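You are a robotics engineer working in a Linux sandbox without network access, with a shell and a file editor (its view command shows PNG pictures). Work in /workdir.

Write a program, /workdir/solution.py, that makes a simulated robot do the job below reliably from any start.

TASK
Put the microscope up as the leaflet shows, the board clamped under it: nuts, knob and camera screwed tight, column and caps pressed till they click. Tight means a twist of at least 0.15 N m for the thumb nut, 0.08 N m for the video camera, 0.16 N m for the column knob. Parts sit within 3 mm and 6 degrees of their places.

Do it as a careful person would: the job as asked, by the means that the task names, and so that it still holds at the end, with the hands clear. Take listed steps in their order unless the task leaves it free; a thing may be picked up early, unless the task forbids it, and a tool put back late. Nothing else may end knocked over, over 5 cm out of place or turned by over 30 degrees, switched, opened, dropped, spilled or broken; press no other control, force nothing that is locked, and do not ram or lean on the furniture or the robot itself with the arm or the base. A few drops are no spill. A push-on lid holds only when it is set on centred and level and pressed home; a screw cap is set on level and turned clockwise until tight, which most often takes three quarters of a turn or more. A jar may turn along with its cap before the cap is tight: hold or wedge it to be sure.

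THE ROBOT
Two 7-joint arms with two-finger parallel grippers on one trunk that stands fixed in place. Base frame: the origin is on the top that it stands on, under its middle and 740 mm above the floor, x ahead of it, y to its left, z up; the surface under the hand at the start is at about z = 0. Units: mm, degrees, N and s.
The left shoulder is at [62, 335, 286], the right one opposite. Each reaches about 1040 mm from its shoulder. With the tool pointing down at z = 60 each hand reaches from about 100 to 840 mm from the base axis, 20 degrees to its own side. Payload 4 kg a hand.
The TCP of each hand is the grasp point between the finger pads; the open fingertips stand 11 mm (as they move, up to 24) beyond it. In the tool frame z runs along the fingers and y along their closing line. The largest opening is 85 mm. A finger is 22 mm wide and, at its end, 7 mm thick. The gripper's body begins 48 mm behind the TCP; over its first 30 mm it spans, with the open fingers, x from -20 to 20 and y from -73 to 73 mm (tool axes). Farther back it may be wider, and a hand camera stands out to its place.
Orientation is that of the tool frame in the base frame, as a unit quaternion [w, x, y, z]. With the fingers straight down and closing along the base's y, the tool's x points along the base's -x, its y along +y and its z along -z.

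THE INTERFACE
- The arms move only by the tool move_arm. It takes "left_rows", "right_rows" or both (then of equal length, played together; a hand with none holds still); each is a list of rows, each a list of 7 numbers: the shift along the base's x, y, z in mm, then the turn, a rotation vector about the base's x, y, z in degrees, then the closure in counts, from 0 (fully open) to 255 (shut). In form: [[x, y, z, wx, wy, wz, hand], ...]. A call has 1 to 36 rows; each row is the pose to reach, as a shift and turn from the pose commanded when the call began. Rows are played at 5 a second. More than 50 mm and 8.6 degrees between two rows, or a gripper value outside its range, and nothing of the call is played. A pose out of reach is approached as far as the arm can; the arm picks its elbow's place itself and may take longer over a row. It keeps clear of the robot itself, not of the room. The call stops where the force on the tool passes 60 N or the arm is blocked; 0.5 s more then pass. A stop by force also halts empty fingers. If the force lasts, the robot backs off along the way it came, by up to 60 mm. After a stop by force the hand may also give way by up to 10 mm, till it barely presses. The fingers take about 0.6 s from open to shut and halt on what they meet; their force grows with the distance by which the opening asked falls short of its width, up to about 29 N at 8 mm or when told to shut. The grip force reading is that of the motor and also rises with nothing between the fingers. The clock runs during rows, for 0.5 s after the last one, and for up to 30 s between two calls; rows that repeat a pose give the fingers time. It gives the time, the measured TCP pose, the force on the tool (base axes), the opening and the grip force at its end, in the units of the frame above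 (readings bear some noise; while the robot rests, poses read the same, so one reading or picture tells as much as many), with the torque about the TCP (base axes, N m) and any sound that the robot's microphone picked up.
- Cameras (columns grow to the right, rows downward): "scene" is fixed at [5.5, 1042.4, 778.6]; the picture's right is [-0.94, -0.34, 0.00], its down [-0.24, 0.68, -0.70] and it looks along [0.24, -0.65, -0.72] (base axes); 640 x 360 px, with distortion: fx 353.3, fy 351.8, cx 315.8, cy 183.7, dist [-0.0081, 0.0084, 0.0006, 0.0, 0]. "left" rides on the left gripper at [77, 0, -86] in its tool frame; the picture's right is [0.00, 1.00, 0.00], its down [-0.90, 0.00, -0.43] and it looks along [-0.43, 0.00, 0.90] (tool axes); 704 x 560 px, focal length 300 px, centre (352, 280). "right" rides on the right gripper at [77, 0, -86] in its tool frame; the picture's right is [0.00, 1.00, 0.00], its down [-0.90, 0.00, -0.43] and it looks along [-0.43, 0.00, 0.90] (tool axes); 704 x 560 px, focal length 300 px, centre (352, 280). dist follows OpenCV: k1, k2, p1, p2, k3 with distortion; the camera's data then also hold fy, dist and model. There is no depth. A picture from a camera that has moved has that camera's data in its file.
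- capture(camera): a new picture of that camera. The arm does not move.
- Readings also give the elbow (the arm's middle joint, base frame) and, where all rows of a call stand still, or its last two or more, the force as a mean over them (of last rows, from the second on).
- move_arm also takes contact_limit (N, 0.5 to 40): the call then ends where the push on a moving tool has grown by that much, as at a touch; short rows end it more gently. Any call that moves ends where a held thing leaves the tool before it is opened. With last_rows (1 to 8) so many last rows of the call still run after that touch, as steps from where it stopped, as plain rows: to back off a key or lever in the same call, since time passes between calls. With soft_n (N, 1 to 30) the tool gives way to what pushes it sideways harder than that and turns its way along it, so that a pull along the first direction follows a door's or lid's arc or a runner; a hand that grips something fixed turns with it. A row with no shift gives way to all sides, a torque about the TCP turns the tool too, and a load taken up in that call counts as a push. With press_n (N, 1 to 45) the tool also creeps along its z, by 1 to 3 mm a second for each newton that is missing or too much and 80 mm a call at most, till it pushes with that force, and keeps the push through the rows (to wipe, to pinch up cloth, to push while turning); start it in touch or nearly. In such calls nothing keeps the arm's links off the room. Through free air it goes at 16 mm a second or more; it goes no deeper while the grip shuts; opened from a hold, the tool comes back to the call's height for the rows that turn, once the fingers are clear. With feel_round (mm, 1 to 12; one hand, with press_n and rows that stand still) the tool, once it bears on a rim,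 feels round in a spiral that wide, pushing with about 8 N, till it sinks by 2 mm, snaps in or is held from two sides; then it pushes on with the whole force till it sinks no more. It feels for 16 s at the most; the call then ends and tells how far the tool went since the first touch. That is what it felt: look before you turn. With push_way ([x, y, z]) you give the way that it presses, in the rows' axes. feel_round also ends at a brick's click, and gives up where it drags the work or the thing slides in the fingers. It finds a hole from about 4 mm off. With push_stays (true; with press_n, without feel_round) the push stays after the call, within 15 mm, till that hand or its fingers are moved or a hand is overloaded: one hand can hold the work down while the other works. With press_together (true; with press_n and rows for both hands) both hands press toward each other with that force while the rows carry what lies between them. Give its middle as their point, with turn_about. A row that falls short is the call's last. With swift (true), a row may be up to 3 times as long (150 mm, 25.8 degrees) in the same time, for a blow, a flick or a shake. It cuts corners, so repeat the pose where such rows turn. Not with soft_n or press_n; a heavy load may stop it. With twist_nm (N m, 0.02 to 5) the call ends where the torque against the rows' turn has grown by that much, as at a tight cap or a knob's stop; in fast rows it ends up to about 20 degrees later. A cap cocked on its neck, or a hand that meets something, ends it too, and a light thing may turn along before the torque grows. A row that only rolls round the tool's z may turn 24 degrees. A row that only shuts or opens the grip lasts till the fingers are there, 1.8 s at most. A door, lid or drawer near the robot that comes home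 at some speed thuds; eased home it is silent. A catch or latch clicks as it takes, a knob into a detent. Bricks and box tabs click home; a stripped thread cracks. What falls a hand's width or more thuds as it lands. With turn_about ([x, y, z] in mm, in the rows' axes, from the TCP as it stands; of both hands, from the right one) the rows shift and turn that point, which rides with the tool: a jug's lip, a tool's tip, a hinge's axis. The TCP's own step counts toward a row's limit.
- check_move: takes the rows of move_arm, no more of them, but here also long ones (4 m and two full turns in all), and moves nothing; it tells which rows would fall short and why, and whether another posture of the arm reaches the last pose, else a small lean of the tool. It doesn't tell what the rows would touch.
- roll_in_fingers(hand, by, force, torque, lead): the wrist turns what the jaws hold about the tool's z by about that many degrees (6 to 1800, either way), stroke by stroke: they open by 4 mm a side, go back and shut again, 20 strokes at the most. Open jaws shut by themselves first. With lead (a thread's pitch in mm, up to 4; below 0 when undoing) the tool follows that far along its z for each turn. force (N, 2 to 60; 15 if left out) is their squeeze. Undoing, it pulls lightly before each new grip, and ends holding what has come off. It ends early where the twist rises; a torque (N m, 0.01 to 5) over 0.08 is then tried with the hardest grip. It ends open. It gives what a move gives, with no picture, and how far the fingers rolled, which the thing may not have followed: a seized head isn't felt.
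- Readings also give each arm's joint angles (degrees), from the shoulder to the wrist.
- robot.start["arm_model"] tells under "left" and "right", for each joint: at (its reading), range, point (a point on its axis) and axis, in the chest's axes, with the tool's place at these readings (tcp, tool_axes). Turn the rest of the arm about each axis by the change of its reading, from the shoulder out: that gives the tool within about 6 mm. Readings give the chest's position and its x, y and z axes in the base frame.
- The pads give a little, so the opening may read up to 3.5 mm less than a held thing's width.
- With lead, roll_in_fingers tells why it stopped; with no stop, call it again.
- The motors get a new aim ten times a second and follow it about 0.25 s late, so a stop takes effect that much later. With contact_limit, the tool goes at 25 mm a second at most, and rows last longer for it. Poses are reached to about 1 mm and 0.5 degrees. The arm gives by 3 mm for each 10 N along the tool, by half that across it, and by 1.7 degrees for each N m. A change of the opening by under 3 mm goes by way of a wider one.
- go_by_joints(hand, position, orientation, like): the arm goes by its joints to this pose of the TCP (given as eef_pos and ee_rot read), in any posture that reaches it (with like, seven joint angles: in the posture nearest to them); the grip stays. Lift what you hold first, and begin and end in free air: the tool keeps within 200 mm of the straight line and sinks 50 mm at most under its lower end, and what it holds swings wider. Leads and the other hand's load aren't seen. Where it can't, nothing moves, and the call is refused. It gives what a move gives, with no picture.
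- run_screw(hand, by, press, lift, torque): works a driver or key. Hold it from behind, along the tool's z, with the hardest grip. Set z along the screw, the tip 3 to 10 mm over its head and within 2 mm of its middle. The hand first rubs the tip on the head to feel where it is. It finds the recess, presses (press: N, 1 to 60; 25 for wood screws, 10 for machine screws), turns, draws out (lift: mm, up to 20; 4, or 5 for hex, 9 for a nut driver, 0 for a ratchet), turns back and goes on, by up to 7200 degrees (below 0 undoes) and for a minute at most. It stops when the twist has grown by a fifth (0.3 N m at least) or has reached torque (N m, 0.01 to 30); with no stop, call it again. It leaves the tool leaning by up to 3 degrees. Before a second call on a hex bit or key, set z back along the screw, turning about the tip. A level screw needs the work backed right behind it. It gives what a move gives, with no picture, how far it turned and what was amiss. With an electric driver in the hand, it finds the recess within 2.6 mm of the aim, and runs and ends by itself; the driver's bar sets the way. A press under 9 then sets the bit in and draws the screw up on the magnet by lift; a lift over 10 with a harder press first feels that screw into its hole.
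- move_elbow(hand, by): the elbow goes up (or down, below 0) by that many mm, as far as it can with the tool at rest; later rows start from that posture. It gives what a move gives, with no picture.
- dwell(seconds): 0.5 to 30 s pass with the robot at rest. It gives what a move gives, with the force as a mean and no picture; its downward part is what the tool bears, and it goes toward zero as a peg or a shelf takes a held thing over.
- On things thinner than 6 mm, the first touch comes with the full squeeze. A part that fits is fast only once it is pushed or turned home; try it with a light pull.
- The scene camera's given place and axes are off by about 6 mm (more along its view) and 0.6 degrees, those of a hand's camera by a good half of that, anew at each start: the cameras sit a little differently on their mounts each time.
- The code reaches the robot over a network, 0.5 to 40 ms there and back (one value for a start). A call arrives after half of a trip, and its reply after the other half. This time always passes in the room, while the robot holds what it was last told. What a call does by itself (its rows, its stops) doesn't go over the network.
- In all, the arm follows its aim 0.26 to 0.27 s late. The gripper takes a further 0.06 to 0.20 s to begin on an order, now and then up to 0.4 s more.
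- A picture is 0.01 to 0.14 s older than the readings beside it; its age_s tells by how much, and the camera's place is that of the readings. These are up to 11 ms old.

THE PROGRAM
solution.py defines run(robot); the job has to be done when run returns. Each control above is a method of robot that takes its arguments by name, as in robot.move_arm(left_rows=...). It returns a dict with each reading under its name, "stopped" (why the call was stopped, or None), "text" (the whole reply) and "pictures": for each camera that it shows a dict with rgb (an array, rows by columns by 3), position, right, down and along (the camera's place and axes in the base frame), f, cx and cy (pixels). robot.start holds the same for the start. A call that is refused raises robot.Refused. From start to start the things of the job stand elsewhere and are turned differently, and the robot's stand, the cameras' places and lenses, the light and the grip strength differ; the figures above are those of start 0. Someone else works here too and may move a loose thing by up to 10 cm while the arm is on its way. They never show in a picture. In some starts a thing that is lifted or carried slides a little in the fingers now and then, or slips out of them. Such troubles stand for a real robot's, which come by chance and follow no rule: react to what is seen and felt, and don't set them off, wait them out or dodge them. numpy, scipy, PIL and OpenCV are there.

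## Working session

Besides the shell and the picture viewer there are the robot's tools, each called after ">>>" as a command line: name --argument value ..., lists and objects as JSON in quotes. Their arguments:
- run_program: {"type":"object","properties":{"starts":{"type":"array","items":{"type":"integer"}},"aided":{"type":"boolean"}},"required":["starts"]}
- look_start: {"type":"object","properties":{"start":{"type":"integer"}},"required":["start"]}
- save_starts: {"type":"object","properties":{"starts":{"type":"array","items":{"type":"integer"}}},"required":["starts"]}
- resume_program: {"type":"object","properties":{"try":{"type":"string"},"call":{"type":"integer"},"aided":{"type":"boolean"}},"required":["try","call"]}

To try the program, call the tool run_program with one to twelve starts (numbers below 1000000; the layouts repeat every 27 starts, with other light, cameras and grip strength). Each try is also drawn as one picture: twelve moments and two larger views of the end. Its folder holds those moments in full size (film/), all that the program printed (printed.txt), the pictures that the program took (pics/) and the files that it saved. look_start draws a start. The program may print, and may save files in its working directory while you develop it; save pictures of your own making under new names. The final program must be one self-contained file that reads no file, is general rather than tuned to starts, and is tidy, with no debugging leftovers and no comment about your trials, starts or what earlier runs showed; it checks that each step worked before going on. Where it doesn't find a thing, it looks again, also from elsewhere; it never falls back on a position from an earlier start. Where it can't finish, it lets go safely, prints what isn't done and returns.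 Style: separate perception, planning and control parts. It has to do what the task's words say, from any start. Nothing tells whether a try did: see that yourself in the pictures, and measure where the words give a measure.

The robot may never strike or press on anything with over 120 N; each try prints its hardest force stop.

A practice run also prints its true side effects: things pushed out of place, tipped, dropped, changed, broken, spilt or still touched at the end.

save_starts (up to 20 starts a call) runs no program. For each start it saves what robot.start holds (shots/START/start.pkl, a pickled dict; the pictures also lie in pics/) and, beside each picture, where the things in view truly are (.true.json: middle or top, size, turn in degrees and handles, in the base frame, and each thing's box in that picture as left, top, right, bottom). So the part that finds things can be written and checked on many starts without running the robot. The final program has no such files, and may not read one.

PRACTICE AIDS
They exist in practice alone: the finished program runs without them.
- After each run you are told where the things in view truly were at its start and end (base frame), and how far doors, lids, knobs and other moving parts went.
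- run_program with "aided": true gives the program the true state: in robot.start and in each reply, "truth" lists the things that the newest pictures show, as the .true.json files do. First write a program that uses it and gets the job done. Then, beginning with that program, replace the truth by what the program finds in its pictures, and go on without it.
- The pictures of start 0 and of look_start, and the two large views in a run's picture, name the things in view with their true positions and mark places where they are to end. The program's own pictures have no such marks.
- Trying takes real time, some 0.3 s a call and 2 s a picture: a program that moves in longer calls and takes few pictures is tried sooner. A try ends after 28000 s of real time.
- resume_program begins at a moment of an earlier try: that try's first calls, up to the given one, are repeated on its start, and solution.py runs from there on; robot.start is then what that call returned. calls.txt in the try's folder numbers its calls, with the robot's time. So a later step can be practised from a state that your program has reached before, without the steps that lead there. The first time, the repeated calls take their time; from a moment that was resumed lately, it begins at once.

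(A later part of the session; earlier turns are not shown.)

View /workdir/view/a.png

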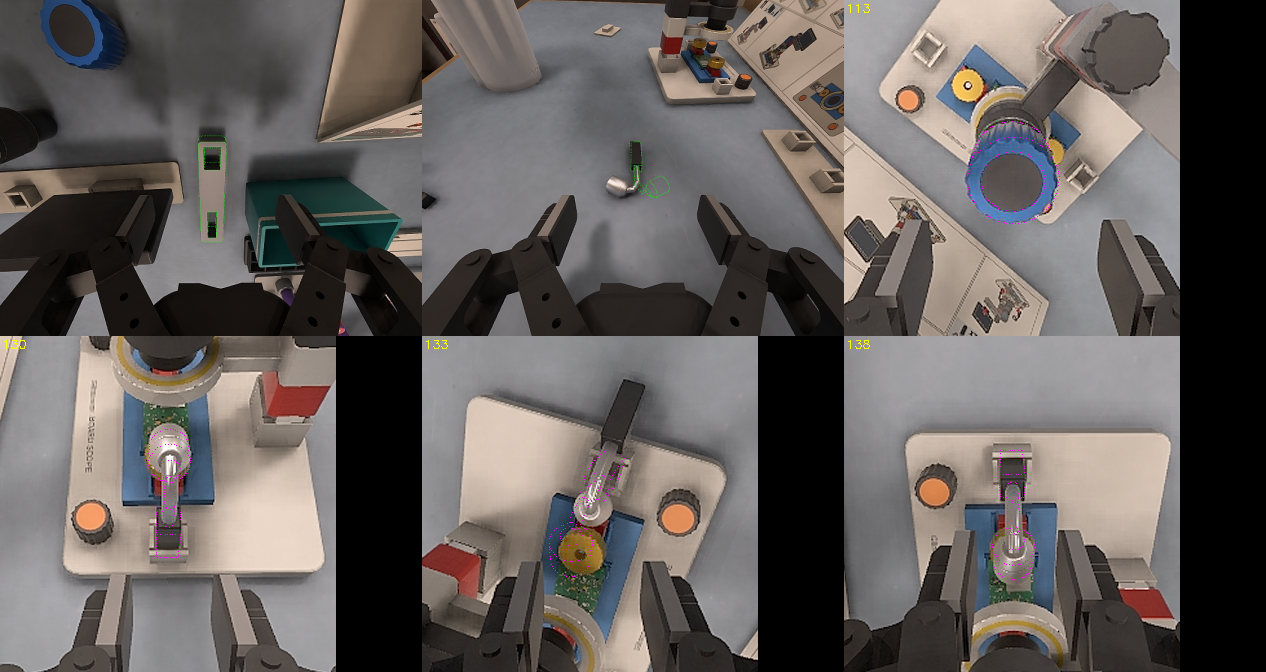

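```bash
cd /workdir && wc -l src/*.py && cat mk && cat src/00_head.py src/10_kit.py
```

```text
   235 src/00_head.py
   281 src/10_kit.py
   119 src/15_arm.py
   248 src/20_views.py
   117 src/23_fit.py
   220 src/25_find.py
   170 src/27_track.py
   183 src/30_routes.py
   312 src/35_grasps.py
   222 src/40_control.py
   114 src/45_skills.py
   330 src/50_job.py
  2551 total
#!/bin/bash
# mk [resume state file] [stop at step]
cd /workdir; { cat src/[0-9]*.py; echo; echo "RESUME='${1:+/workdir/runs/}$1';STOP_AT='$2';DROP=${DROP:-0};TMAX=${TMAX:-2900}"; cat dev/trace.py; } > solution.py; python -c "import solution" && python -m pyflakes solution.py 2>/dev/null | grep -v "imported but"
true
"""Assembles the board microscope that the leaflet shows.

The file has these parts: geometry, the kit's shapes, perception, planning, control and the job.
Lengths are in mm, angles in degrees, and poses are 4 x 4 matrices in the robot's base frame
unless a name or a docstring says otherwise.
"""
import itertools
from dataclasses import dataclass, field, replace
from functools import cache, cached_property, lru_cache

import cv2
import numpy as np
from scipy.spatial import ConvexHull, cKDTree
from scipy.spatial.transform import Rotation

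cv2.setNumThreads(1)


# ======================================================================================
# Geometry
# ======================================================================================

X, Y, Z = np.eye(3)


def shift(x=0.0, y=0.0, z=0.0):
    pose = np.eye(4)
    pose[:3, 3] = x, y, z
    return pose


def turn(vector):
    """The pose that turns by a rotation vector."""
    pose = np.eye(4)
    pose[:3, :3] = cv2.Rodrigues(np.radians(np.asarray(vector, float)))[0]
    return pose


def turn_vector(pose):
    return Rotation.from_matrix(pose[..., :3, :3]).as_rotvec(degrees=True)


def inverse(pose):
    return np.linalg.inv(pose)


def carry(pose, points):
    """Points given in the frame of a pose (or of each of several), in its parent's frame."""
    points = np.asarray(points, float)
    if pose.ndim == 2:
        return points @ pose[:3, :3].T + pose[:3, 3]
    return points @ pose[:, :3, :3].transpose(0, 2, 1) + pose[:, None, :3, 3]


def length(vectors):
    return np.sqrt(np.einsum("...i,...i", vectors, vectors))


def unit(vectors):
    return vectors / np.maximum(length(vectors), 1e-9)[..., None]


def wrap(angle):
    return (angle + 180.0) % 360.0 - 180.0


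def heading(vector):
    return np.degrees(np.arctan2(vector[..., 1], vector[..., 0]))


def angle_between(a, b):
    return np.degrees(np.arccos(np.clip(np.sum(unit(a) * unit(b), -1), -1.0, 1.0)))


def gap(a, b):
    """The distance and the angle between two poses."""
    cosine = (np.sum(a[:3, :3] * b[:3, :3]) - 1.0) / 2.0
    return length(a[:3, 3] - b[:3, 3]), np.degrees(np.arccos(np.clip(cosine, -1.0, 1.0)))


def turned_about(point, vector):
    """The motion that turns about a point."""
    return shift(*point) @ turn(vector) @ shift(*-np.asarray(point, float))


def moved(pose, step):
    """A pose after a step (a shift, then a rotation vector) in its own axes."""
    return pose @ shift(*step[:3]) @ turn(step[3:])


def spin(angles, axis=2):
    """Poses that turn by each of the angles about one of the frame's axes."""
    angles = np.radians(np.asarray(angles, float))
    poses = np.tile(np.eye(4), angles.shape + (1, 1))
    a, b = (axis + 1) % 3, (axis + 2) % 3
    poses[..., a, a] = poses[..., b, b] = np.cos(angles)
    poses[..., b, a] = np.sin(angles)
    poses[..., a, b] = -np.sin(angles)
    return poses


def lattice(*axes):
    return np.stack(np.meshgrid(*axes, indexing="ij"), -1).reshape(-1, len(axes))


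def between(start, end, spacing):
    """Points from one place to another, both included."""
    start, end = np.asarray(start, float), np.asarray(end, float)
    return np.linspace(start, end, int(np.ceil(length(end - start) / spacing)) + 1)


def thinned(points, spacing):
    """The indices of one point in each cell of a grid."""
    cells = np.floor(points / spacing).astype(np.int64)
    return np.unique(cells @ 4096 ** np.arange(points.shape[1]), return_index=True)[1]


def rectangle(width, depth, corner=0.0):
    """An outline about the origin, anticlockwise, with corners of the given radius."""
    points = []
    for k, (sx, sy) in enumerate(((1, 1), (-1, 1), (-1, -1), (1, -1))):
        for angle in np.radians(90 * k + np.array((0, 30, 60, 90) if corner else (0,))):
            points.append((sx * (width / 2 - corner) + corner * np.cos(angle),
                           sy * (depth / 2 - corner) + corner * np.sin(angle)))
    return np.array(points)


def circle(diameter, sides=24):
    angles = np.arange(sides) * 2 * np.pi / sides
    return np.c_[np.cos(angles), np.sin(angles)] * diameter / (1 + np.cos(np.pi / sides))


class Solid:
    """A convex body, lofted through outlines at rising heights, less some convex holes."""

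    def __init__(self, colour, levels, pose=np.eye(4), holes=()):
        self.colour, self.pose, self.holes = colour, pose, holes
        local = np.array([np.c_[outline, np.full(len(outline), z)] for z, outline in levels])
        low, high = local.min((0, 1)), local.max((0, 1))
        self.middle, self.half = pose @ shift(*(low + high) / 2), (high - low) / 2
        self.round = local.shape[1] > 16
        rings = carry(pose, local)
        onward = np.roll(rings, -1, 1)
        sides = unit(np.cross((onward - rings)[:-1], rings[1:] - rings[:-1]))
        lid = np.broadcast_to(pose[:3, 2], sides[:1].shape)
        faces = np.concatenate([-lid, sides, lid])
        self.rings, self.sides = rings, sides
        self.normals = np.vstack([sides.reshape(-1, 3), -pose[:3, 2], pose[:3, 2]])
        on_faces = np.vstack([rings[:-1].reshape(-1, 3), rings[0, 0], rings[-1, 0]])
        self.offsets = np.sum(self.normals * on_faces, 1)
        level_edges = np.stack([rings, onward, faces[:-1], faces[1:]], 2)
        rising_edges = np.stack([rings[:-1], rings[1:], np.roll(sides, 1, 1), sides], 2)
        own = np.concatenate([level_edges, rising_edges]).reshape(-1, 4, 3)
        # Each edge: its two ends and the outward normals of the two faces that meet in it.
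        self.edges = np.concatenate([own] + [hole.edges_as_hole() for hole in holes])

    def edges_as_hole(self):
        edges = self.edges.copy()
        walls = np.abs(edges[:, 2:] @ self.pose[:3, 2]) < 0.99
        edges[:, 2:][walls] *= -1
        return edges

    def skin(self, spacing):
        """Points all over the surface, and the outward normal at each."""
        quads = [(below[k - 1], below[k], above[k - 1], above[k], normals[k - 1])
                 for below, above, normals in zip(self.rings, self.rings[1:], self.sides)
                 for k in range(len(normals))]
        for ring, normal in zip(self.rings[[0, -1]], self.normals[-2:]):
            quads += [(ring[k - 1], ring[k], ring.mean(0), ring.mean(0), normal)
                      for k in range(len(ring))]
        points, normals = [], []
        for a, b, c, d, normal in quads:
            across = int(max(length(b - a), length(d - c)) / spacing) + 2
            along = int(max(length(c - a), length(d - b)) / spacing) + 2
            patch = np.linspace(np.linspace(a, b, across), np.linspace(c, d, across), along)
            points.append(patch.reshape(-1, 3))
            normals.append(np.tile(normal, (across * along, 1)))
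        points, normals = np.concatenate(points), np.concatenate(normals)
        kept = self.depth_of(points - 0.05 * normals) > -0.03
        return points[kept], normals[kept]

    def depth_of(self, points, filled=False):
        """How deep points lie inside the body (below zero outside), its holes filled or not."""
        depth = (self.offsets - points @ self.normals.T).min(1)
        for hole in () if filled else self.holes:
            depth = np.minimum(depth, -hole.depth_of(points))
        return depth

    def span(self, eye, rays, grown):
        """The shares of each ray from the eye at which it enters and leaves the outer body."""
        rate = rays @ self.normals.T
        rate[np.abs(rate) < 1e-9] = 1e-9
        share = (self.offsets + grown - self.normals @ eye) / rate
        return (np.where(rate < 0, share, 0.0).max(1),
                np.minimum(np.where(rate > 0, share, 1.0).min(1), 1.0))

    def hides(self, eye, rays):
        """Which rays from the eye pass through the body before they end."""
        hidden = np.zeros(len(rays), bool)
        to_middle = self.middle[:3, 3] - eye
        passing = to_middle @ to_middle - (rays @ to_middle) ** 2 / np.sum(rays * rays, 1)
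        near = np.flatnonzero(passing < self.half @ self.half)
        if len(near):
            enter, leave = self.span(eye, rays[near], -0.15)
            blocked = enter < leave
            for hole in self.holes:
                hole_enter, hole_leave = hole.span(eye, rays[near], 0.15)
                blocked &= ~((hole_enter <= enter) & (hole_leave >= leave))
            hidden[near] = blocked
        return hidden


def box(colour, width, depth, low, high, x=0.0, y=0.0, corner=0.0, holes=()):
    outline = rectangle(width, depth, corner)
    return Solid(colour, [(low, outline), (high, outline)], shift(x, y), holes)


def lathe(colour, profile, pose=np.eye(4), holes=()):
    """A round body; the profile lists pairs of height and diameter."""
    return Solid(colour, [(z, circle(diameter)) for z, diameter in profile], pose, holes)


def disc(colour, diameter, low, high, x=0.0, y=0.0, holes=()):
    return lathe(colour, [(low, diameter), (high, diameter)], shift(x, y), holes)


def tapered(colour, profile, x=0.0, y=0.0):
    """A bar; the profile lists triples of height, width and depth."""
    return Solid(colour, [(z, rectangle(w, d)) for z, w, d in profile], shift(x, y))


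def rod(colour, start, end, diameter):
    way = np.subtract(end, start)
    lean = unit(np.cross(Z, way)) * angle_between(Z, way)
    return lathe(colour, [(0, diameter), (length(way), diameter)], shift(*start) @ turn(lean))


# ======================================================================================
# The kit: shapes of the parts and the leaflet's steps
# ======================================================================================

@dataclass(frozen=True, eq=False)
class Grip:
    """Two opposite faces by which a part can be held; they face along the y of the frame."""
    frame: np.ndarray
    width: float
    breadth: float
    low: float
    high: float
    cost: float = 0.0


ACROSS_X, ACROSS_Y = spin(90), np.eye(4)


@dataclass(eq=False)
class Kind:
    """A sort of thing. Its frame has z up and the origin at the bottom, as it sits when fitted."""
    name: str
    solids: list
    grips: tuple = ()
    symmetry: int = 1               # how many turns about z leave it the same
    finger_floor: float = 1.0       # when it is in its place, fingertips stay above this height
    found_at: float = 0.0           # the height of the stand on which it is laid out
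    found_lying: bool = False
    reversible: bool = False        # whether it is the same upside down

    @cached_property
    def corners(self):
        return np.concatenate([solid.rings.reshape(-1, 3) for solid in self.solids])

    @cached_property
    def centre(self):
        """The centre of gravity."""
        low, high = self.corners.min(0), self.corners.max(0)
        points = low + (high - low) * lattice(*[np.arange(0.02, 1, 0.04)] * 3)
        return points[self.contains(points)].mean(0)

    @cached_property
    def radius(self):
        return length(self.corners - self.centre).max()

    @cached_property
    def likenesses(self):
        return spin(np.arange(self.symmetry) * 360 / self.symmetry)

    def contains(self, points, without=None):
        return np.any([np.zeros(len(points), bool)]
                      + [solid.depth_of(points) > 0 for solid in self.solids
                         if solid is not without], 0)

    @cached_property
    def edges(self):
        """Samples along the edges: each a point, the edge's direction and its faces' normals."""
        spacing, samples = max(1.2, self.radius / 40), []
        for solid in self.solids:
            start, end, first, second = solid.edges.transpose(1, 0, 2)
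            counts = np.maximum(1, np.round(length(end - start) / spacing).astype(int))
            share = np.concatenate([(np.arange(count) + 0.5) / count for count in counts])
            start, end, first, second = np.repeat(solid.edges, counts, 0).transpose(1, 0, 2)
            points = start + (end - start) * share[:, None]
            outer, one, other = (self.contains(points + 0.15 * way, without=solid)
                                 for way in (first + second, first - second, second - first))
            real = np.where(outer, one != other, ~one & ~other)
            samples.append(np.stack([points, unit(end - start), first, second], 1)[real])
        return np.concatenate(samples)

    @cached_property
    def skin(self):
        """Points on the outer surface, their normals and their colours."""
        spacing = np.clip(self.radius / 25, 2.5, 8.0)
        patches = [solid.skin(spacing) for solid in self.solids]
        points, normals = (np.concatenate(part) for part in zip(*patches))
        colours = np.repeat([solid.colour for solid in self.solids], [len(p) for p, _ in patches])
        bare = np.flatnonzero(~self.contains(points + 0.1 * normals))
        kept = bare[thinned(points[bare] + 0.4 * spacing * normals[bare], 0.7 * spacing)]
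        return points[kept], normals[kept], colours[kept]

    @cached_property
    def skin_tree(self):
        return cKDTree(self.skin[0])

    @cached_property
    def off_edges(self):
        """Which points of the skin lie far enough from the sharp edges to show their colour."""
        sharp = np.sum(self.edges[:, 2] * self.edges[:, 3], 1) < 0.8
        return cKDTree(self.edges[sharp, 0]).query(self.skin[0])[0] > max(1.5, self.radius / 40)

    @cached_property
    def rests(self):
        """The different poses in which it can lie on a level surface at height zero."""
        hull, rests = ConvexHull(self.corners), []
        for corners, plane in zip(self.corners[hull.simplices], hull.equations):
            down, sides = plane[:3], np.roll(corners, -1, 0) - corners
            inward = unit(np.cross(sides, self.centre - corners)) @ down
            alike = self.likenesses[:, :3, :3] @ -down
            if self.reversible and down[2] > 0.9:
                continue
            if ((inward.min() > -0.02 or inward.max() < 0.02)
                    and all(angle_between(alike, rest[2, :3]).min() > 12 for rest in rests)):
                axis = unit(np.cross(down, -Z)) if abs(down[2]) < 0.9999 else X
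                rests.append(shift(z=-plane[3]) @ turn(axis * angle_between(down, -Z)))
        return rests

    @cached_property
    def usual_rests(self):
        if self.found_lying:
            return [shift(z=height) @ rest for rest in self.rests if abs(rest[2, 1]) > 0.95
                    for height in {0.0, self.found_at}]
        return [shift(z=self.found_at)]


ROUND = 24


def sleeve(colour, height, width=36, x=0.0, holes=()):
    """A block that slides over the column."""
    return box(colour, width, 28, 0, height, x=x, corner=3,
               holes=[box(colour, 24.6, 16.6, 0, height), *holes])


def socket(width, depth, low, high, x, y):
    """A socket with a chamfered mouth for a bar of the given section."""
    hole = tapered("pale", [(low, width + 0.6, depth + 0.6), (high - 3, width + 0.6, depth + 0.6),
                            (high, width + 4, depth + 4)], x, y)
    return box("pale", width + 8.8, depth + 8.8, low, high, x, y, holes=[hole])


def ring_on_sleeve(name, colour, height, outside, inside, thickness):
    solids = [sleeve(colour, height), box(colour, 18, 56 - inside / 2 - 2, 0, thickness,
                                          y=-41 + inside / 4),
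              disc(colour, outside, 0, thickness, y=-70,
                   holes=[disc(colour, inside, 0, thickness, y=-70)])]
    link = 56 - outside / 2
    return Kind(name, solids, (Grip(shift(y=-14 - link / 2) @ ACROSS_X, 18, link - 4, 0, thickness),
                               Grip(ACROSS_X, 36, 22, 0, height), Grip(ACROSS_Y, 28, 30, thickness + 1, height, 1.0)))


def screen_solids(low):
    return [box("dark", 40, 10, low, low + 16), box("dark", 128, 14, low + 16, low + 96),
            box("glass", 116, 0.4, low + 22, low + 90, y=-7)]


BOTH = (1, -1)
FOOT = Kind("foot", [
    box("pale", 200, 150, 2, 14, corner=10), socket(24, 16, 14, 38.5, 0, 55),
    *(socket(12, 12, 14, 30.5, 85 * side, -15) for side in BOTH),
    *(lathe("metal", [(14, 6), (38.5, 6), (40, 4)], shift(42 * side, -15)) for side in BOTH),
    *(disc("metal", 5.5, 14, 22.5, 72.5 * side, -57) for side in BOTH)])
STAGE = Kind("stage plate", [
    box("blue", 116, 54, 0, 8, holes=[disc("blue", 7.2, 0, 8, 42 * side) for side in BOTH]),
    *(box("blue", width, depth, 8, high, x * right, y * back) for right in BOTH for back in BOTH
      for width, depth, high, x, y in ((24, 2.5, 12, 44, 10), (2, 8, 11, 27.6, 12.5),
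                                       (8.6, 2, 11, 22.3, 15.5)))],
    (Grip(ACROSS_Y, 54, 60, 0, 8), Grip(ACROSS_Y, 54, 116, 0, 8, 2.0),
     *(Grip(shift(44 * side), 22.5, 24, 8, 12, 5.0) for side in BOTH),
     Grip(ACROSS_X, 57.2, 33, 8, 11, 6.0)), symmetry=2)
BOARD = Kind("logic board", [
    box("green", 52, 28, 0, 4), box("metal", 16, 15.6, 4, 5, -11, 4.2)],
    (Grip(ACROSS_Y, 28, 22, 0, 4),), finger_floor=0.4, found_at=12)
CLAMP = Kind("board clamp", [
    box("red", 26, 16, 0, 10, holes=[disc("red", 7.3, 0, 10)]), box("red", 7, 8, 4.5, 10, -16.5)],
    (Grip(ACROSS_Y, 16, 26, 0, 10), Grip(shift(-3.5) @ ACROSS_X, 33, 8, 4.5, 10, 2.0)), finger_floor=4.3)
NUT = Kind("thumb nut", [
    disc("brass", 14, 0, 3), disc("brass", 24.3, 3, 12.5, holes=[disc("brass", 6, 3, 12.5)])],
    (Grip(ACROSS_Y, 24.3, 2, 3, 12.5),), symmetry=ROUND, finger_floor=2.5)
CAP = Kind("dimmer cap", [disc("dark", 21.6, 0, 15), disc("orange", 16.5, 15, 16)],
           (Grip(ACROSS_Y, 21.6, 2, 0, 15),), symmetry=ROUND, finger_floor=3.5)
COLUMN = Kind("column", [
    tapered("metal", [(0, 21, 13), (2, 24, 16), (149.5, 24, 16), (153, 19.6, 11.6)]),
    box("metal", 36, 15.8, 24.3, 30), disc("metal", 7.8, 153, 162)],
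    (Grip(ACROSS_X, 24, 16, 45, 120), Grip(ACROSS_Y, 16, 24, 60, 140)), symmetry=2, finger_floor=32,
    found_lying=True)
SPACER = Kind("column spacer", [sleeve("red", 24)],
              (Grip(ACROSS_X, 36, 22, 0, 24), Grip(ACROSS_Y, 28, 30, 0, 24)), symmetry=2, finger_floor=3,
              reversible=True)
RING_LIGHT = ring_on_sleeve("ring light", "cream", 24, 58, 38, 10)
LENS_ARM = ring_on_sleeve("lens arm", "dark", 30, 46, 30.6, 14)
BRACKET = Kind("screen bracket", [sleeve("grey", 20, 134, 49, [box("grey", 41, 10.8, 0, 20, 88)])],
               (Grip(shift(40), 28, 110, 0, 20),), finger_floor=3)
KNOB = Kind("column knob", [disc("dark", 19.5, 0, 11), disc("dark", 31.5, 11, 23)],
            (Grip(ACROSS_Y, 31.7, 2, 11, 23),), symmetry=ROUND, finger_floor=8)
LENS = Kind("zoom lens", [
    disc("dark", 30, 0, 32), disc("dark", 40, 32, 70.5), disc("metal", 24, 70.5, 75.7),
    disc("glass", 17.5, 75.7, 76)], (Grip(ACROSS_Y, 40, 2, 33, 70),), symmetry=ROUND, finger_floor=36)
VIDEO = Kind("video camera", [
    disc("metal", 38, 0, 5), disc("blue", 40.5, 5, 40), disc("dark", 28, 40, 40.3)],
    (Grip(ACROSS_Y, 41.4, 2, 5, 39),), symmetry=ROUND, finger_floor=10)
SCREEN = Kind("screen", screen_solids(0), (Grip(ACROSS_Y, 14, 128, 20, 96),), finger_floor=25)
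LAMP_HEAD = shift(-11.3, 0, 68.5) @ spin(-120, 1)
LAMP = Kind("side lamp", [
    tapered("dark", [(0, 10, 10), (1.5, 12, 12), (38, 12, 12)]), disc("metal", 4.8, 38, 58.5),
    rod("metal", (0, 0, 58), (-6.6, 0, 68.4), 4.8),
    lathe("metal", [(0, 9), (5, 18), (20, 18)], LAMP_HEAD)],
    (Grip(ACROSS_X, 12, 12, 19, 38), Grip(ACROSS_Y, 12, 12, 19, 38),
     *(Grip(LAMP_HEAD @ spin(roll), 18, 2, 5, 20, 3.0) for roll in (0, -20, 20, 90))),
    finger_floor=19, found_at=4, found_lying=True)

RACK_SOCKETS = (-110, -170)
RACK = Kind("rack", [box("pale", 270, 55, 0, 4.5, x=-65, corner=5), box("pale", 51, 21, 4.5, 22),
                     *(socket(12, 12, 4.5, 20.5, x, 0) for x in RACK_SOCKETS)])
LAMP_SOCKETS = {FOOT: [(85 * side, -15, 14) for side in BOTH],
                RACK: [(x, 0, 4.5) for x in RACK_SOCKETS]}
SCREEN_IN_RACK = shift(z=7)
FULL_RACK = Kind("screen in its rack", RACK.solids + screen_solids(SCREEN_IN_RACK[2, 3]))
BOARD_STAND = Kind("board stand", [box("pale", 70, 50, 0, 4, corner=5),
                                   box("pale", 36, 16, 4, 12)])
LEAFLET = Kind("leaflet", [
    box("paper", 420, 192, 0, 3, y=96),
    Solid("paper", [(z, rectangle(420, 3)) for z in (0, 304)], shift(0, 2, 1) @ spin(-30, 0))])
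ROBOT_STAND = Kind("robot's stand", [
    disc("grey", 98, 0, 87), box("dark", 190, 47, 87, 106, x=-20),
    rod("grey", (-5, 0, 100), (-185, 0, 770), 42),
    *(disc("pale", 98, 0, 335, 60, 330 * side) for side in BOTH)])

COMES_WITH = {FULL_RACK: [(RACK, np.eye(4)), (SCREEN, SCREEN_IN_RACK)],
              BOARD: [(BOARD, np.eye(4)), (BOARD_STAND, shift(z=-BOARD.found_at))]}
LAID_OUT = {LEAFLET: 2, FOOT: 1, FULL_RACK: 1, STAGE: 1, COLUMN: 1, BRACKET: 1, RING_LIGHT: 1,
            LENS_ARM: 1, BOARD: 1, LENS: 1, VIDEO: 1, LAMP: 2, SPACER: 2, CLAMP: 2, KNOB: 1,
            NUT: 2, CAP: 2}


@dataclass(frozen=True)
class Thread:
    run: float              # how far the part sinks from the thread's start until it is tight
    turns: float
    twist: float            # N m, what counts as tight
    press: float = 0.0      # N, to wedge a counterpart that would otherwise turn along

    def depth_after(self, turns):
        return self.run * min(turns / self.turns, 1.0)

    def twist_after(self, turns):
        """The twist at which to stop, with a margin that shrinks as the thread runs out."""
        return self.twist * float(np.interp(turns - self.turns, (-1.5, -0.4, 1.0), (1.8, 1.4, 1.07)))


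@dataclass(frozen=True, eq=False)
class Step:
    """A part goes straight down into a place on its host."""
    name: str
    kind: Kind
    host: Kind
    place: np.ndarray       # in the host's frame; for a screwed part, the start of its thread
    travel: float           # from where part and host can first meet down to the place
    clicks: bool = False
    thread: Thread = None


def on_column(name, kind, height):
    return [Step(name, kind, COLUMN, shift(z=height), 162 - height)]


def pair(kind, x, y, z, travel, **fastening):
    return [Step(f"{side} {kind.name}", kind, FOOT, shift(sign * x, y, z) @ spin(90 - 90 * sign),
                 travel, **fastening) for side, sign in (("right", 1), ("left", -1))]


# The leaflet's order; the steps within one phase don't depend on each other.
PHASES = [
    [Step("stage plate", STAGE, FOOT, shift(0, -15, 14), 26)],
    [Step("logic board", BOARD, STAGE, shift(z=8), 3)],
    pair(CLAMP, 42, -15, 22, 18),
    pair(NUT, 42, -15, 38, 2, thread=Thread(6, 6, 0.15)),
    pair(CAP, 72.5, -57, 14, 9, clicks=True),
    [Step("column", COLUMN, FOOT, shift(0, 55, 14), 24.5, clicks=True)],
    on_column("lower spacer", SPACER, 30),
    on_column("ring light", RING_LIGHT, 54),
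    on_column("lens arm", LENS_ARM, 78),
    on_column("upper spacer", SPACER, 108),
    on_column("screen bracket", BRACKET, 132),
    [Step("column knob", KNOB, COLUMN, shift(z=159.5), 2.5, thread=Thread(7, 6, 0.16))],
    [Step("zoom lens", LENS, LENS_ARM, shift(0, -70, -18), 32)],
    [Step("video camera", VIDEO, LENS, shift(z=74.5), 1.5, thread=Thread(3.5, 2.85, 0.08, press=16))],
    [*pair(LAMP, 85, -15, 14, 16.5), Step("screen", SCREEN, BRACKET, shift(88, 0, 4), 16)],
]
```

```bash
cd /workdir && cat src/15_arm.py src/20_views.py
```

```text
# ======================================================================================
# The robot's build
# ======================================================================================

HANDS = ("left", "right")
SIDE = {"left": 1.0, "right": -1.0}
OTHER = {"left": "right", "right": "left"}
SHOULDER = {hand: np.array([60.0, 330.0 * SIDE[hand], 285.9]) for hand in HANDS}
UPPER_ARM, FOREARM, WRIST_TO_TCP, ARM_RADIUS = 420.8, 314.4, 309.5, 56.0
JOINT_LOW = np.array([-175.0, -126.0, -175.0, 2.0, -175.0, -117.0, -175.0])
JOINT_HIGH = np.array([175.0, 126.0, 175.0, 145.0, 175.0, 117.0, 175.0])
WIDE_OPEN = 85.2
PAD_WIDTH, PAD_LENGTH, PAD_THICKNESS = 22.0, 38.0, 7.5
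DOWN = np.diag([-1.0, 1.0, -1.0, 1.0])


def fingertip(opening):
    """How far the fingertips stand beyond the TCP; they swing forward as they close."""
    return np.sqrt(57.15 ** 2 - (opening / 2 - 4.8) ** 2) - 32.6


def chain(hand, joints):
    """The elbow, the wrist and the tool's pose for each row of joint angles."""
    q, side = np.asarray(joints, float).T, SIDE[hand]
    elbow = (shift(*SHOULDER[hand]) @ spin(-side * q[0]) @ spin(q[1], 1)
             @ shift(0, 11.6 * side, UPPER_ARM))
    wrist = elbow @ spin(side * q[2]) @ spin(q[3], 1) @ shift(0, -12.9 * side, FOREARM)
    tool = wrist @ spin(side * q[4]) @ spin(q[5], 1) @ spin(side * q[6] + 180)
    return elbow[..., :3, 3], wrist[..., :3, 3], tool @ shift(z=WRIST_TO_TCP)


def posture(hand, tools, flipped=False):
    """The joint angles, elbow up, that reach each tool pose; limits aren't heeded.

    A flipped wrist bends backward. It can't be flipped while the hand holds something."""
    side = SIDE[hand]
    wrist = tools[..., :3, 3] - tools[..., :3, 2] * WRIST_TO_TCP - SHOULDER[hand]
    cosine = (length(wrist) ** 2 - UPPER_ARM ** 2 - FOREARM ** 2) / (2 * UPPER_ARM * FOREARM)
    bend = np.arccos(np.clip(cosine, -1.0, 1.0))
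    lean = (np.arctan2(length(wrist[..., :2]), wrist[..., 2])
            - np.arctan2(FOREARM * np.sin(bend), UPPER_ARM + FOREARM * np.cos(bend)))
    swing, lean, bend = heading(wrist), np.degrees(lean), np.degrees(bend)
    rest = spin(-lean - bend, 1) @ spin(-swing) @ tools @ spin(180)
    sign = -1 if flipped else 1
    twist = heading(sign * rest[..., :2, 2])
    pitch = sign * np.degrees(np.arccos(np.clip(rest[..., 2, 2], -1.0, 1.0)))
    roll = heading(sign * rest[..., 2, :2] * (-1, 1))
    return np.stack([-side * swing, lean, 0 * lean, bend, side * twist, pitch, side * roll], -1)


def is_flipped(joints):
    return bool(joints[5] < 0)


def slack(joints):
    """How far each joint is from its nearer limit."""
    return np.minimum(joints - JOINT_LOW, JOINT_HIGH - joints)


def finger_link(start, end, width, thickness):
    """A bar between two points in the tool's y-z plane."""
    way = np.subtract(end, start)
    outline = rectangle(width, thickness)
    pose = shift(0, *start) @ spin(heading(way) - 90, 0)
    return Solid("dark", [(-thickness / 2, outline), (length(way) + thickness / 2, outline)], pose)


@lru_cache(maxsize=128)
def gripper_solids(opening):
    tip, solids = fingertip(opening), [box("dark", 40, 56, -100, -51)]
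    crank = 0.6 - np.arcsin((opening / 2 - 4.8) / 57.15)
    joints = np.array([(12.7, -76.5), (opening / 2 + 8, tip - 44), (opening / 2 + 10, tip - 30),
                       (opening / 2 + 26, tip - 51), (30.6, -82.5),
                       (30.6 + 31.7 * np.cos(crank), -82.5 + 31.7 * np.sin(crank))])
    for side in (1, -1):
        root, inner, pad, outer, drive, knuckle = joints * (side, 1)
        solids += [box("dark", PAD_WIDTH, PAD_THICKNESS, tip - PAD_LENGTH, tip,
                       y=side * (opening + PAD_THICKNESS) / 2),
                   finger_link(outer, pad, 15, 13), finger_link(root, inner, 39, 13),
                   finger_link(knuckle, outer, 27, 14), finger_link(drive, knuckle, 27, 14)]
    return solids


def balls_in(solid):
    """Balls (a middle and a radius in each row) that fill a solid."""
    radius = solid.half.min()
    axes = [np.linspace(radius - half, half - radius, int(np.ceil(half / radius - 0.1)))
            for half in solid.half]
    middles = carry(solid.middle, lattice(*axes))
    return np.c_[middles, np.full(len(middles), radius + 1.0)]


@lru_cache(maxsize=128)
def hand_balls(opening):
    """The gripper, its camera and the wrist as balls in the tool frame."""
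    body = [(0, 0, z, 48) for z in range(-150, -320, -32)] + [(0, 0, -116, 43), (0, 0, -310, 60)]
    camera = [(82, 0, -97, 31), (52, 0, -118, 22), (55, 22, -165, 31), (55, -22, -165, 31)]
    return np.vstack([balls_in(solid) for solid in gripper_solids(opening)] + [body, camera])


def link_middles(hand, joints):
    """Points along the upper arm and the forearm, from the shoulder on, for each row of joints."""
    elbow, wrist, _ = chain(hand, joints)
    return np.concatenate([np.linspace(SHOULDER[hand], elbow, 8, axis=-2),
                           np.linspace(elbow, wrist, 7, axis=-2)[..., 1:-1, :]], -2)


def link_balls(hand, joints):
    middles = link_middles(hand, joints)
    return np.c_[middles, np.full(len(middles), ARM_RADIUS)]


def whole_arm_balls(hand, joints):
    """An arm from its shoulder to its open fingers as balls."""
    balls = hand_balls(round(WIDE_OPEN))
    return np.vstack([link_balls(hand, joints),
                      np.c_[carry(chain(hand, joints)[2], balls[:, :3]), balls[:, 3]]])


# ======================================================================================
# Perception
# ======================================================================================

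COLOUR_AXES = np.array([(1 / 3, 1 / 3, 1 / 3), (1, -1, 0), (0, -1, 1)]).T
# The least and the most brightness, redness and blueness of each colour, against the table's.
COLOURS = {
    "pale": ((-0.6, 0.04, -0.35), (1.2, 0.22, -0.04)),
    "cream": ((-0.9, 0.02, -1.0), (1.2, 0.27, -0.03)),
    "paper": ((-1.6, 0.03, -0.35), (1.2, 0.25, -0.04)),
    "metal": ((-1.0, 0.02, -0.2), (1.4, 0.17, 0.01)),
    "grey": ((-1.2, 0.02, -0.11), (0.25, 0.14, 0.02)),
    "dark": ((-2.5, -0.07, -0.16), (-0.35, 0.17, 0.07)),
    "glass": ((-1.8, -0.4, -0.12), (0.6, 0.15, 0.5)),
    "blue": ((-1.6, -0.9, 0.15), (0.4, -0.17, 0.7)),
    "green": ((-1.0, -0.8, -0.55), (0.3, 0.0, -0.17)),
    "red": ((-1.9, 0.4, -0.24), (0.3, 1.6, 0.1)),
    "brass": ((-1.3, 0.05, -1.3), (0.7, 0.42, -0.33)),
    "orange": ((-0.8, 0.4, -1.3), (0.5, 0.9, -0.33)),
}


def has_colour(colours, bounds):
    return ((colours > bounds[..., 0, :]) & (colours < bounds[..., 1, :])).all(-1)


@dataclass(eq=False)
class Thing:
    kind: Kind
    pose: np.ndarray

    @property
    def centre(self):
        return carry(self.pose, self.kind.centre)

    @property
    def points(self):
        return carry(self.pose, self.kind.skin[0])

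    def heights_under(self, points, margin):
        """The heights of those points that fall within its outline as seen from above."""
        sides = ConvexHull(self.points[:, :2]).equations
        points = points[length((points - self.centre)[:, :2]) < self.kind.radius + margin]
        return points[(points[:, :2] @ sides[:, :2].T + sides[:, 2]).max(1) < margin, 2]

    def hides(self, eye, points):
        back = inverse(self.pose)
        rays = (points - eye) @ back[:3, :3].T
        return np.any([solid.hides(carry(back, eye), rays) for solid in self.kind.solids], 0)


@dataclass(eq=False)
class Camera:
    """What has been learnt about one camera."""
    error: np.ndarray = field(default_factory=lambda: np.zeros(7))  # shift, turn, focus in %
    mount: np.ndarray = None        # a hand camera's given place, in the tool frame
    table_colour: np.ndarray = None
    calibrated: bool = False


def tint(log_colours):
    return log_colours - log_colours.mean(-1, keepdims=True)


class View:
    """A picture with its camera's place, its edges and the parts that the robot covers."""

    def __init__(self, picture, camera):
        self.camera, self.rgb = camera, np.ascontiguousarray(picture["rgb"], np.uint8)
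        self.given = shift(*picture["position"])
        axes = np.array([picture["right"], picture["down"], picture["along"]]).T
        self.given[:3, :3] = Rotation.from_matrix(axes).as_matrix()
        self.given_focus = np.array([picture["f"], picture.get("fy", picture["f"])])
        self.middle = np.array([picture["cx"], picture["cy"]]) - 0.5
        self.free = np.zeros(self.rgb.shape[:2], np.uint8)
        self.free[3:-3, 3:-3] = 1
        if "dist" in picture:
            lens = np.diag([*self.given_focus, 1.0])
            lens[:2, 2] = self.middle
            self.rgb, self.free = (cv2.undistort(image, lens, np.array(picture["dist"], float))
                                   for image in (self.rgb, self.free))
        self.edges, self.ridges, self.smooth = self.edge_maps()
        self.table, self.table_colour = np.zeros_like(self.smooth), camera.table_colour
        self.apply_calibration()

    def apply_calibration(self):
        self.pose = moved(self.given, self.camera.error[:6])
        self.eye, self.back = self.pose[:3, 3], inverse(self.pose)
        self.focus = self.given_focus * (1 + self.camera.error[6] / 100)

    def log_colours(self):
        return cv2.log(cv2.GaussianBlur(self.rgb.astype(np.float32), (0, 0), 0.8) + 12)

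    def edge_maps(self):
        """Each pixel's edge (strength times cosine and sine of twice the normal's angle), and
        where the picture is smooth."""
        image = self.log_colours()
        across, down = (cv2.Sobel(image, -1, *order, scale=1 / 8) for order in ((1, 0), (0, 1)))
        doubled = np.dstack([cv2.transform(product, np.full((1, 3), 1 / 3))
                             for product in (across * across - down * down, 2 * across * down)])
        doubled = cv2.GaussianBlur(doubled, (0, 0), 0.8)
        energy = cv2.magnitude(doubled[..., 0], doubled[..., 1]) + 1e-9
        strength = np.clip((np.sqrt(energy) - 0.012) / 0.03, 0, 1)
        crest = np.where(doubled[..., 0] > 0, cv2.dilate(energy, np.ones((1, 3))),
                         cv2.dilate(energy, np.ones((3, 1))))
        return ((doubled * (127 * strength / energy)[..., None]).astype(np.int8),
                (energy >= crest) & (strength > 0.5), strength < 0.1)

    def project(self, points):
        local = carry(self.back, points)
        pixels = local[..., :2] / np.maximum(local[..., 2:], 1.0) * self.focus + self.middle
        return np.clip(pixels, -9000, 9000)

    def rays(self, pixels):
        return np.c_[(pixels - self.middle) / self.focus, np.ones(len(pixels))] @ self.pose[:3, :3].T

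    def on_level(self, pixels, height=0.0):
        """Where the pixels' rays meet a level plane; far away for those that miss it."""
        rays, eye = self.rays(pixels), self.eye
        return eye + rays * ((height - eye[2]) / np.minimum(rays[:, 2], -1e-3))[:, None]

    def at(self, image, pixels):
        columns = np.clip(pixels[..., 0] + 0.5, 0, image.shape[1] - 1).astype(int)
        return image[np.clip(pixels[..., 1] + 0.5, 0, image.shape[0] - 1).astype(int), columns]

    def colours_at(self, pixels):
        """Brightness, redness and blueness in each row, as logarithms of ratios to the table's."""
        return (np.log(self.at(self.rgb, pixels) + np.float32(12)) - self.table_colour) @ COLOUR_AXES

    def shows(self, points):
        return self.at(self.free, self.project(points)) > 0

    def mask_of(self, corners, border):
        """The part of the picture that a convex body covers."""
        mask, ahead = np.zeros_like(self.free), corners[carry(self.back, corners)[:, 2] > 15]
        if len(ahead):
            outline = cv2.convexHull(self.project(ahead).round().astype(np.int32))
            cv2.fillConvexPoly(mask, outline, 1)
            cv2.polylines(mask, [outline], True, 1, border)
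        return mask

    def cover(self, corners, border=1):
        self.free &= ~self.mask_of(corners, border)

    def cover_balls(self, balls):
        pose = self.pose
        for *middle, radius in balls:
            way = middle - pose[:3, 3]
            if way @ pose[:3, 2] > radius:
                first = unit(np.cross(way, pose[:3, 0]))
                axes = np.array([first, unit(np.cross(way, first))])
                self.cover(middle + circle(2.1 * radius, 12) @ axes)

    def patches(self):
        """The picture's smooth patches as labels, and some of their pixels with their colours."""
        smooth = cv2.erode(self.smooth * self.free, np.ones((3, 3), np.uint8))
        labels = cv2.connectedComponents(smooth, connectivity=4)[1]
        unclipped = self.rgb[::3, ::3].min(-1) < 225
        pixels = 3 * np.argwhere((labels[::3, ::3] > 0) & unclipped)[:, ::-1]
        return labels, pixels, self.at(self.log_colours(), pixels)

    def find_table(self):
        """Marks the smooth patches that have the table's tint."""
        labels, pixels, colours = self.patches()
        off, owners = colours - self.camera.table_colour, self.at(labels, pixels)
        alike = ((length(tint(off)) < 0.075) & (np.abs(off.mean(1)) < 0.8)
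                 & (length(self.on_level(pixels)) < 1800))
        hits, sizes = (np.bincount(owners, weights, labels.max() + 1) for weights in (alike, None))
        is_table = (hits > 0.3 * sizes) & (hits > 12)
        self.table, self.table_colour = is_table[labels], self.camera.table_colour
        if is_table[owners].sum() > 500:
            self.table_colour = np.median(colours[is_table[owners]], 0)

    def table_points(self):
        broad = cv2.morphologyEx(self.table.view(np.uint8), cv2.MORPH_OPEN, np.ones((7, 7)))
        points = self.on_level(3 * np.argwhere(broad[::3, ::3])[:, ::-1])
        points = points[length(points - self.eye) < 2.2 * self.eye[2], :2]
        return points[thinned(points, 8.0)]


def table_colour_in(views):
    """The commonest smooth colour just ahead of the robot's own stand."""
    colours, weights = [], []
    for view in views:
        _, pixels, seen = view.patches()
        places = view.on_level(pixels)[:, :2]
        kept = thinned(places, 25.0)
        colours.append(seen[kept])
        weights.append(np.exp(-length((places[kept] - (200, 0)) / (220, 500)) ** 2))
    weights = np.concatenate(weights)
    kept = np.argsort(-weights)[:1000]
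    colours, weights = np.concatenate(colours)[kept], weights[kept]
    alike = length(tint(colours[:, None] - colours)) < 0.04
    return np.median(colours[alike[np.argmax(alike @ weights)]], 0)


class Table:
    """The table as far as it has been seen. Walls stand behind its far edge and its right end."""

    def __init__(self, views):
        points = np.concatenate([view.table_points() for view in views])
        cells = tuple((points // 50 + 40).clip(0, 79).astype(int).T)
        taken = np.zeros((80, 80), np.uint8)
        taken[cells] = 1
        pieces = cv2.connectedComponents(cv2.dilate(taken, np.ones((3, 3))))[1][cells]
        points = points[pieces == np.bincount(pieces).argmax()]
        points = points[thinned(points, 12.0)]
        ways = spin(np.arange(-80, 80, 0.5))
        near, far = np.percentile(points @ ways[:, :2, 0].T, (0.7, 99.3), axis=0)
        self.axes = ways[np.argmin(far - near), :3, :2]
        self.low, self.high = np.percentile(points @ self.axes[:2], (0.3, 99.7), axis=0)

    def depth_of(self, points):
        """How far within the table's edges points lie, seen from above."""
        local = points @ self.axes
        return np.minimum(local - self.low, self.high - local).min(-1)

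    def from_walls(self, points):
        """The room that is sure to be left to the walls and to what hangs on them higher up.

        No wall stands close by an arm's base."""
        local = points @ self.axes
        far_wall = max(self.high[0] + 25.0, SHOULDER["left"] @ self.axes[:, 0] + 315.0)
        side_wall = min(self.low[1] - 10.0, SHOULDER["right"] @ self.axes[:, 1] - 315.0)
        return (np.minimum(far_wall - local[..., 0], local[..., 1] - side_wall)
                - np.clip(points[..., 2] - 280.0, 0.0, 45.0))


def view_without_robot(picture, camera, arms, carrier=None):
    """A view with the robot left out of it. The carrier is the arm that the camera rides on."""
    view = View(picture, camera)
    if carrier:
        if camera.mount is None:
            camera.mount = inverse(carrier.pose) @ view.given
        view.given = carrier.pose @ camera.mount
        view.apply_calibration()
    for arm in arms:
        view.cover_balls(link_balls(arm.hand, arm.joints) if arm is carrier
                         else whole_arm_balls(arm.hand, arm.joints))
    if carrier:
        for solid in gripper_solids(round(carrier.opening)):
            view.cover(carry(carrier.pose, solid.rings.reshape(-1, 3)),
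                       7 if camera.calibrated else 30)
    for solid in ROBOT_STAND.solids:
        view.cover(np.linspace(solid.rings[0], solid.rings[-1], 12).reshape(-1, 3), 9)
    return view
```

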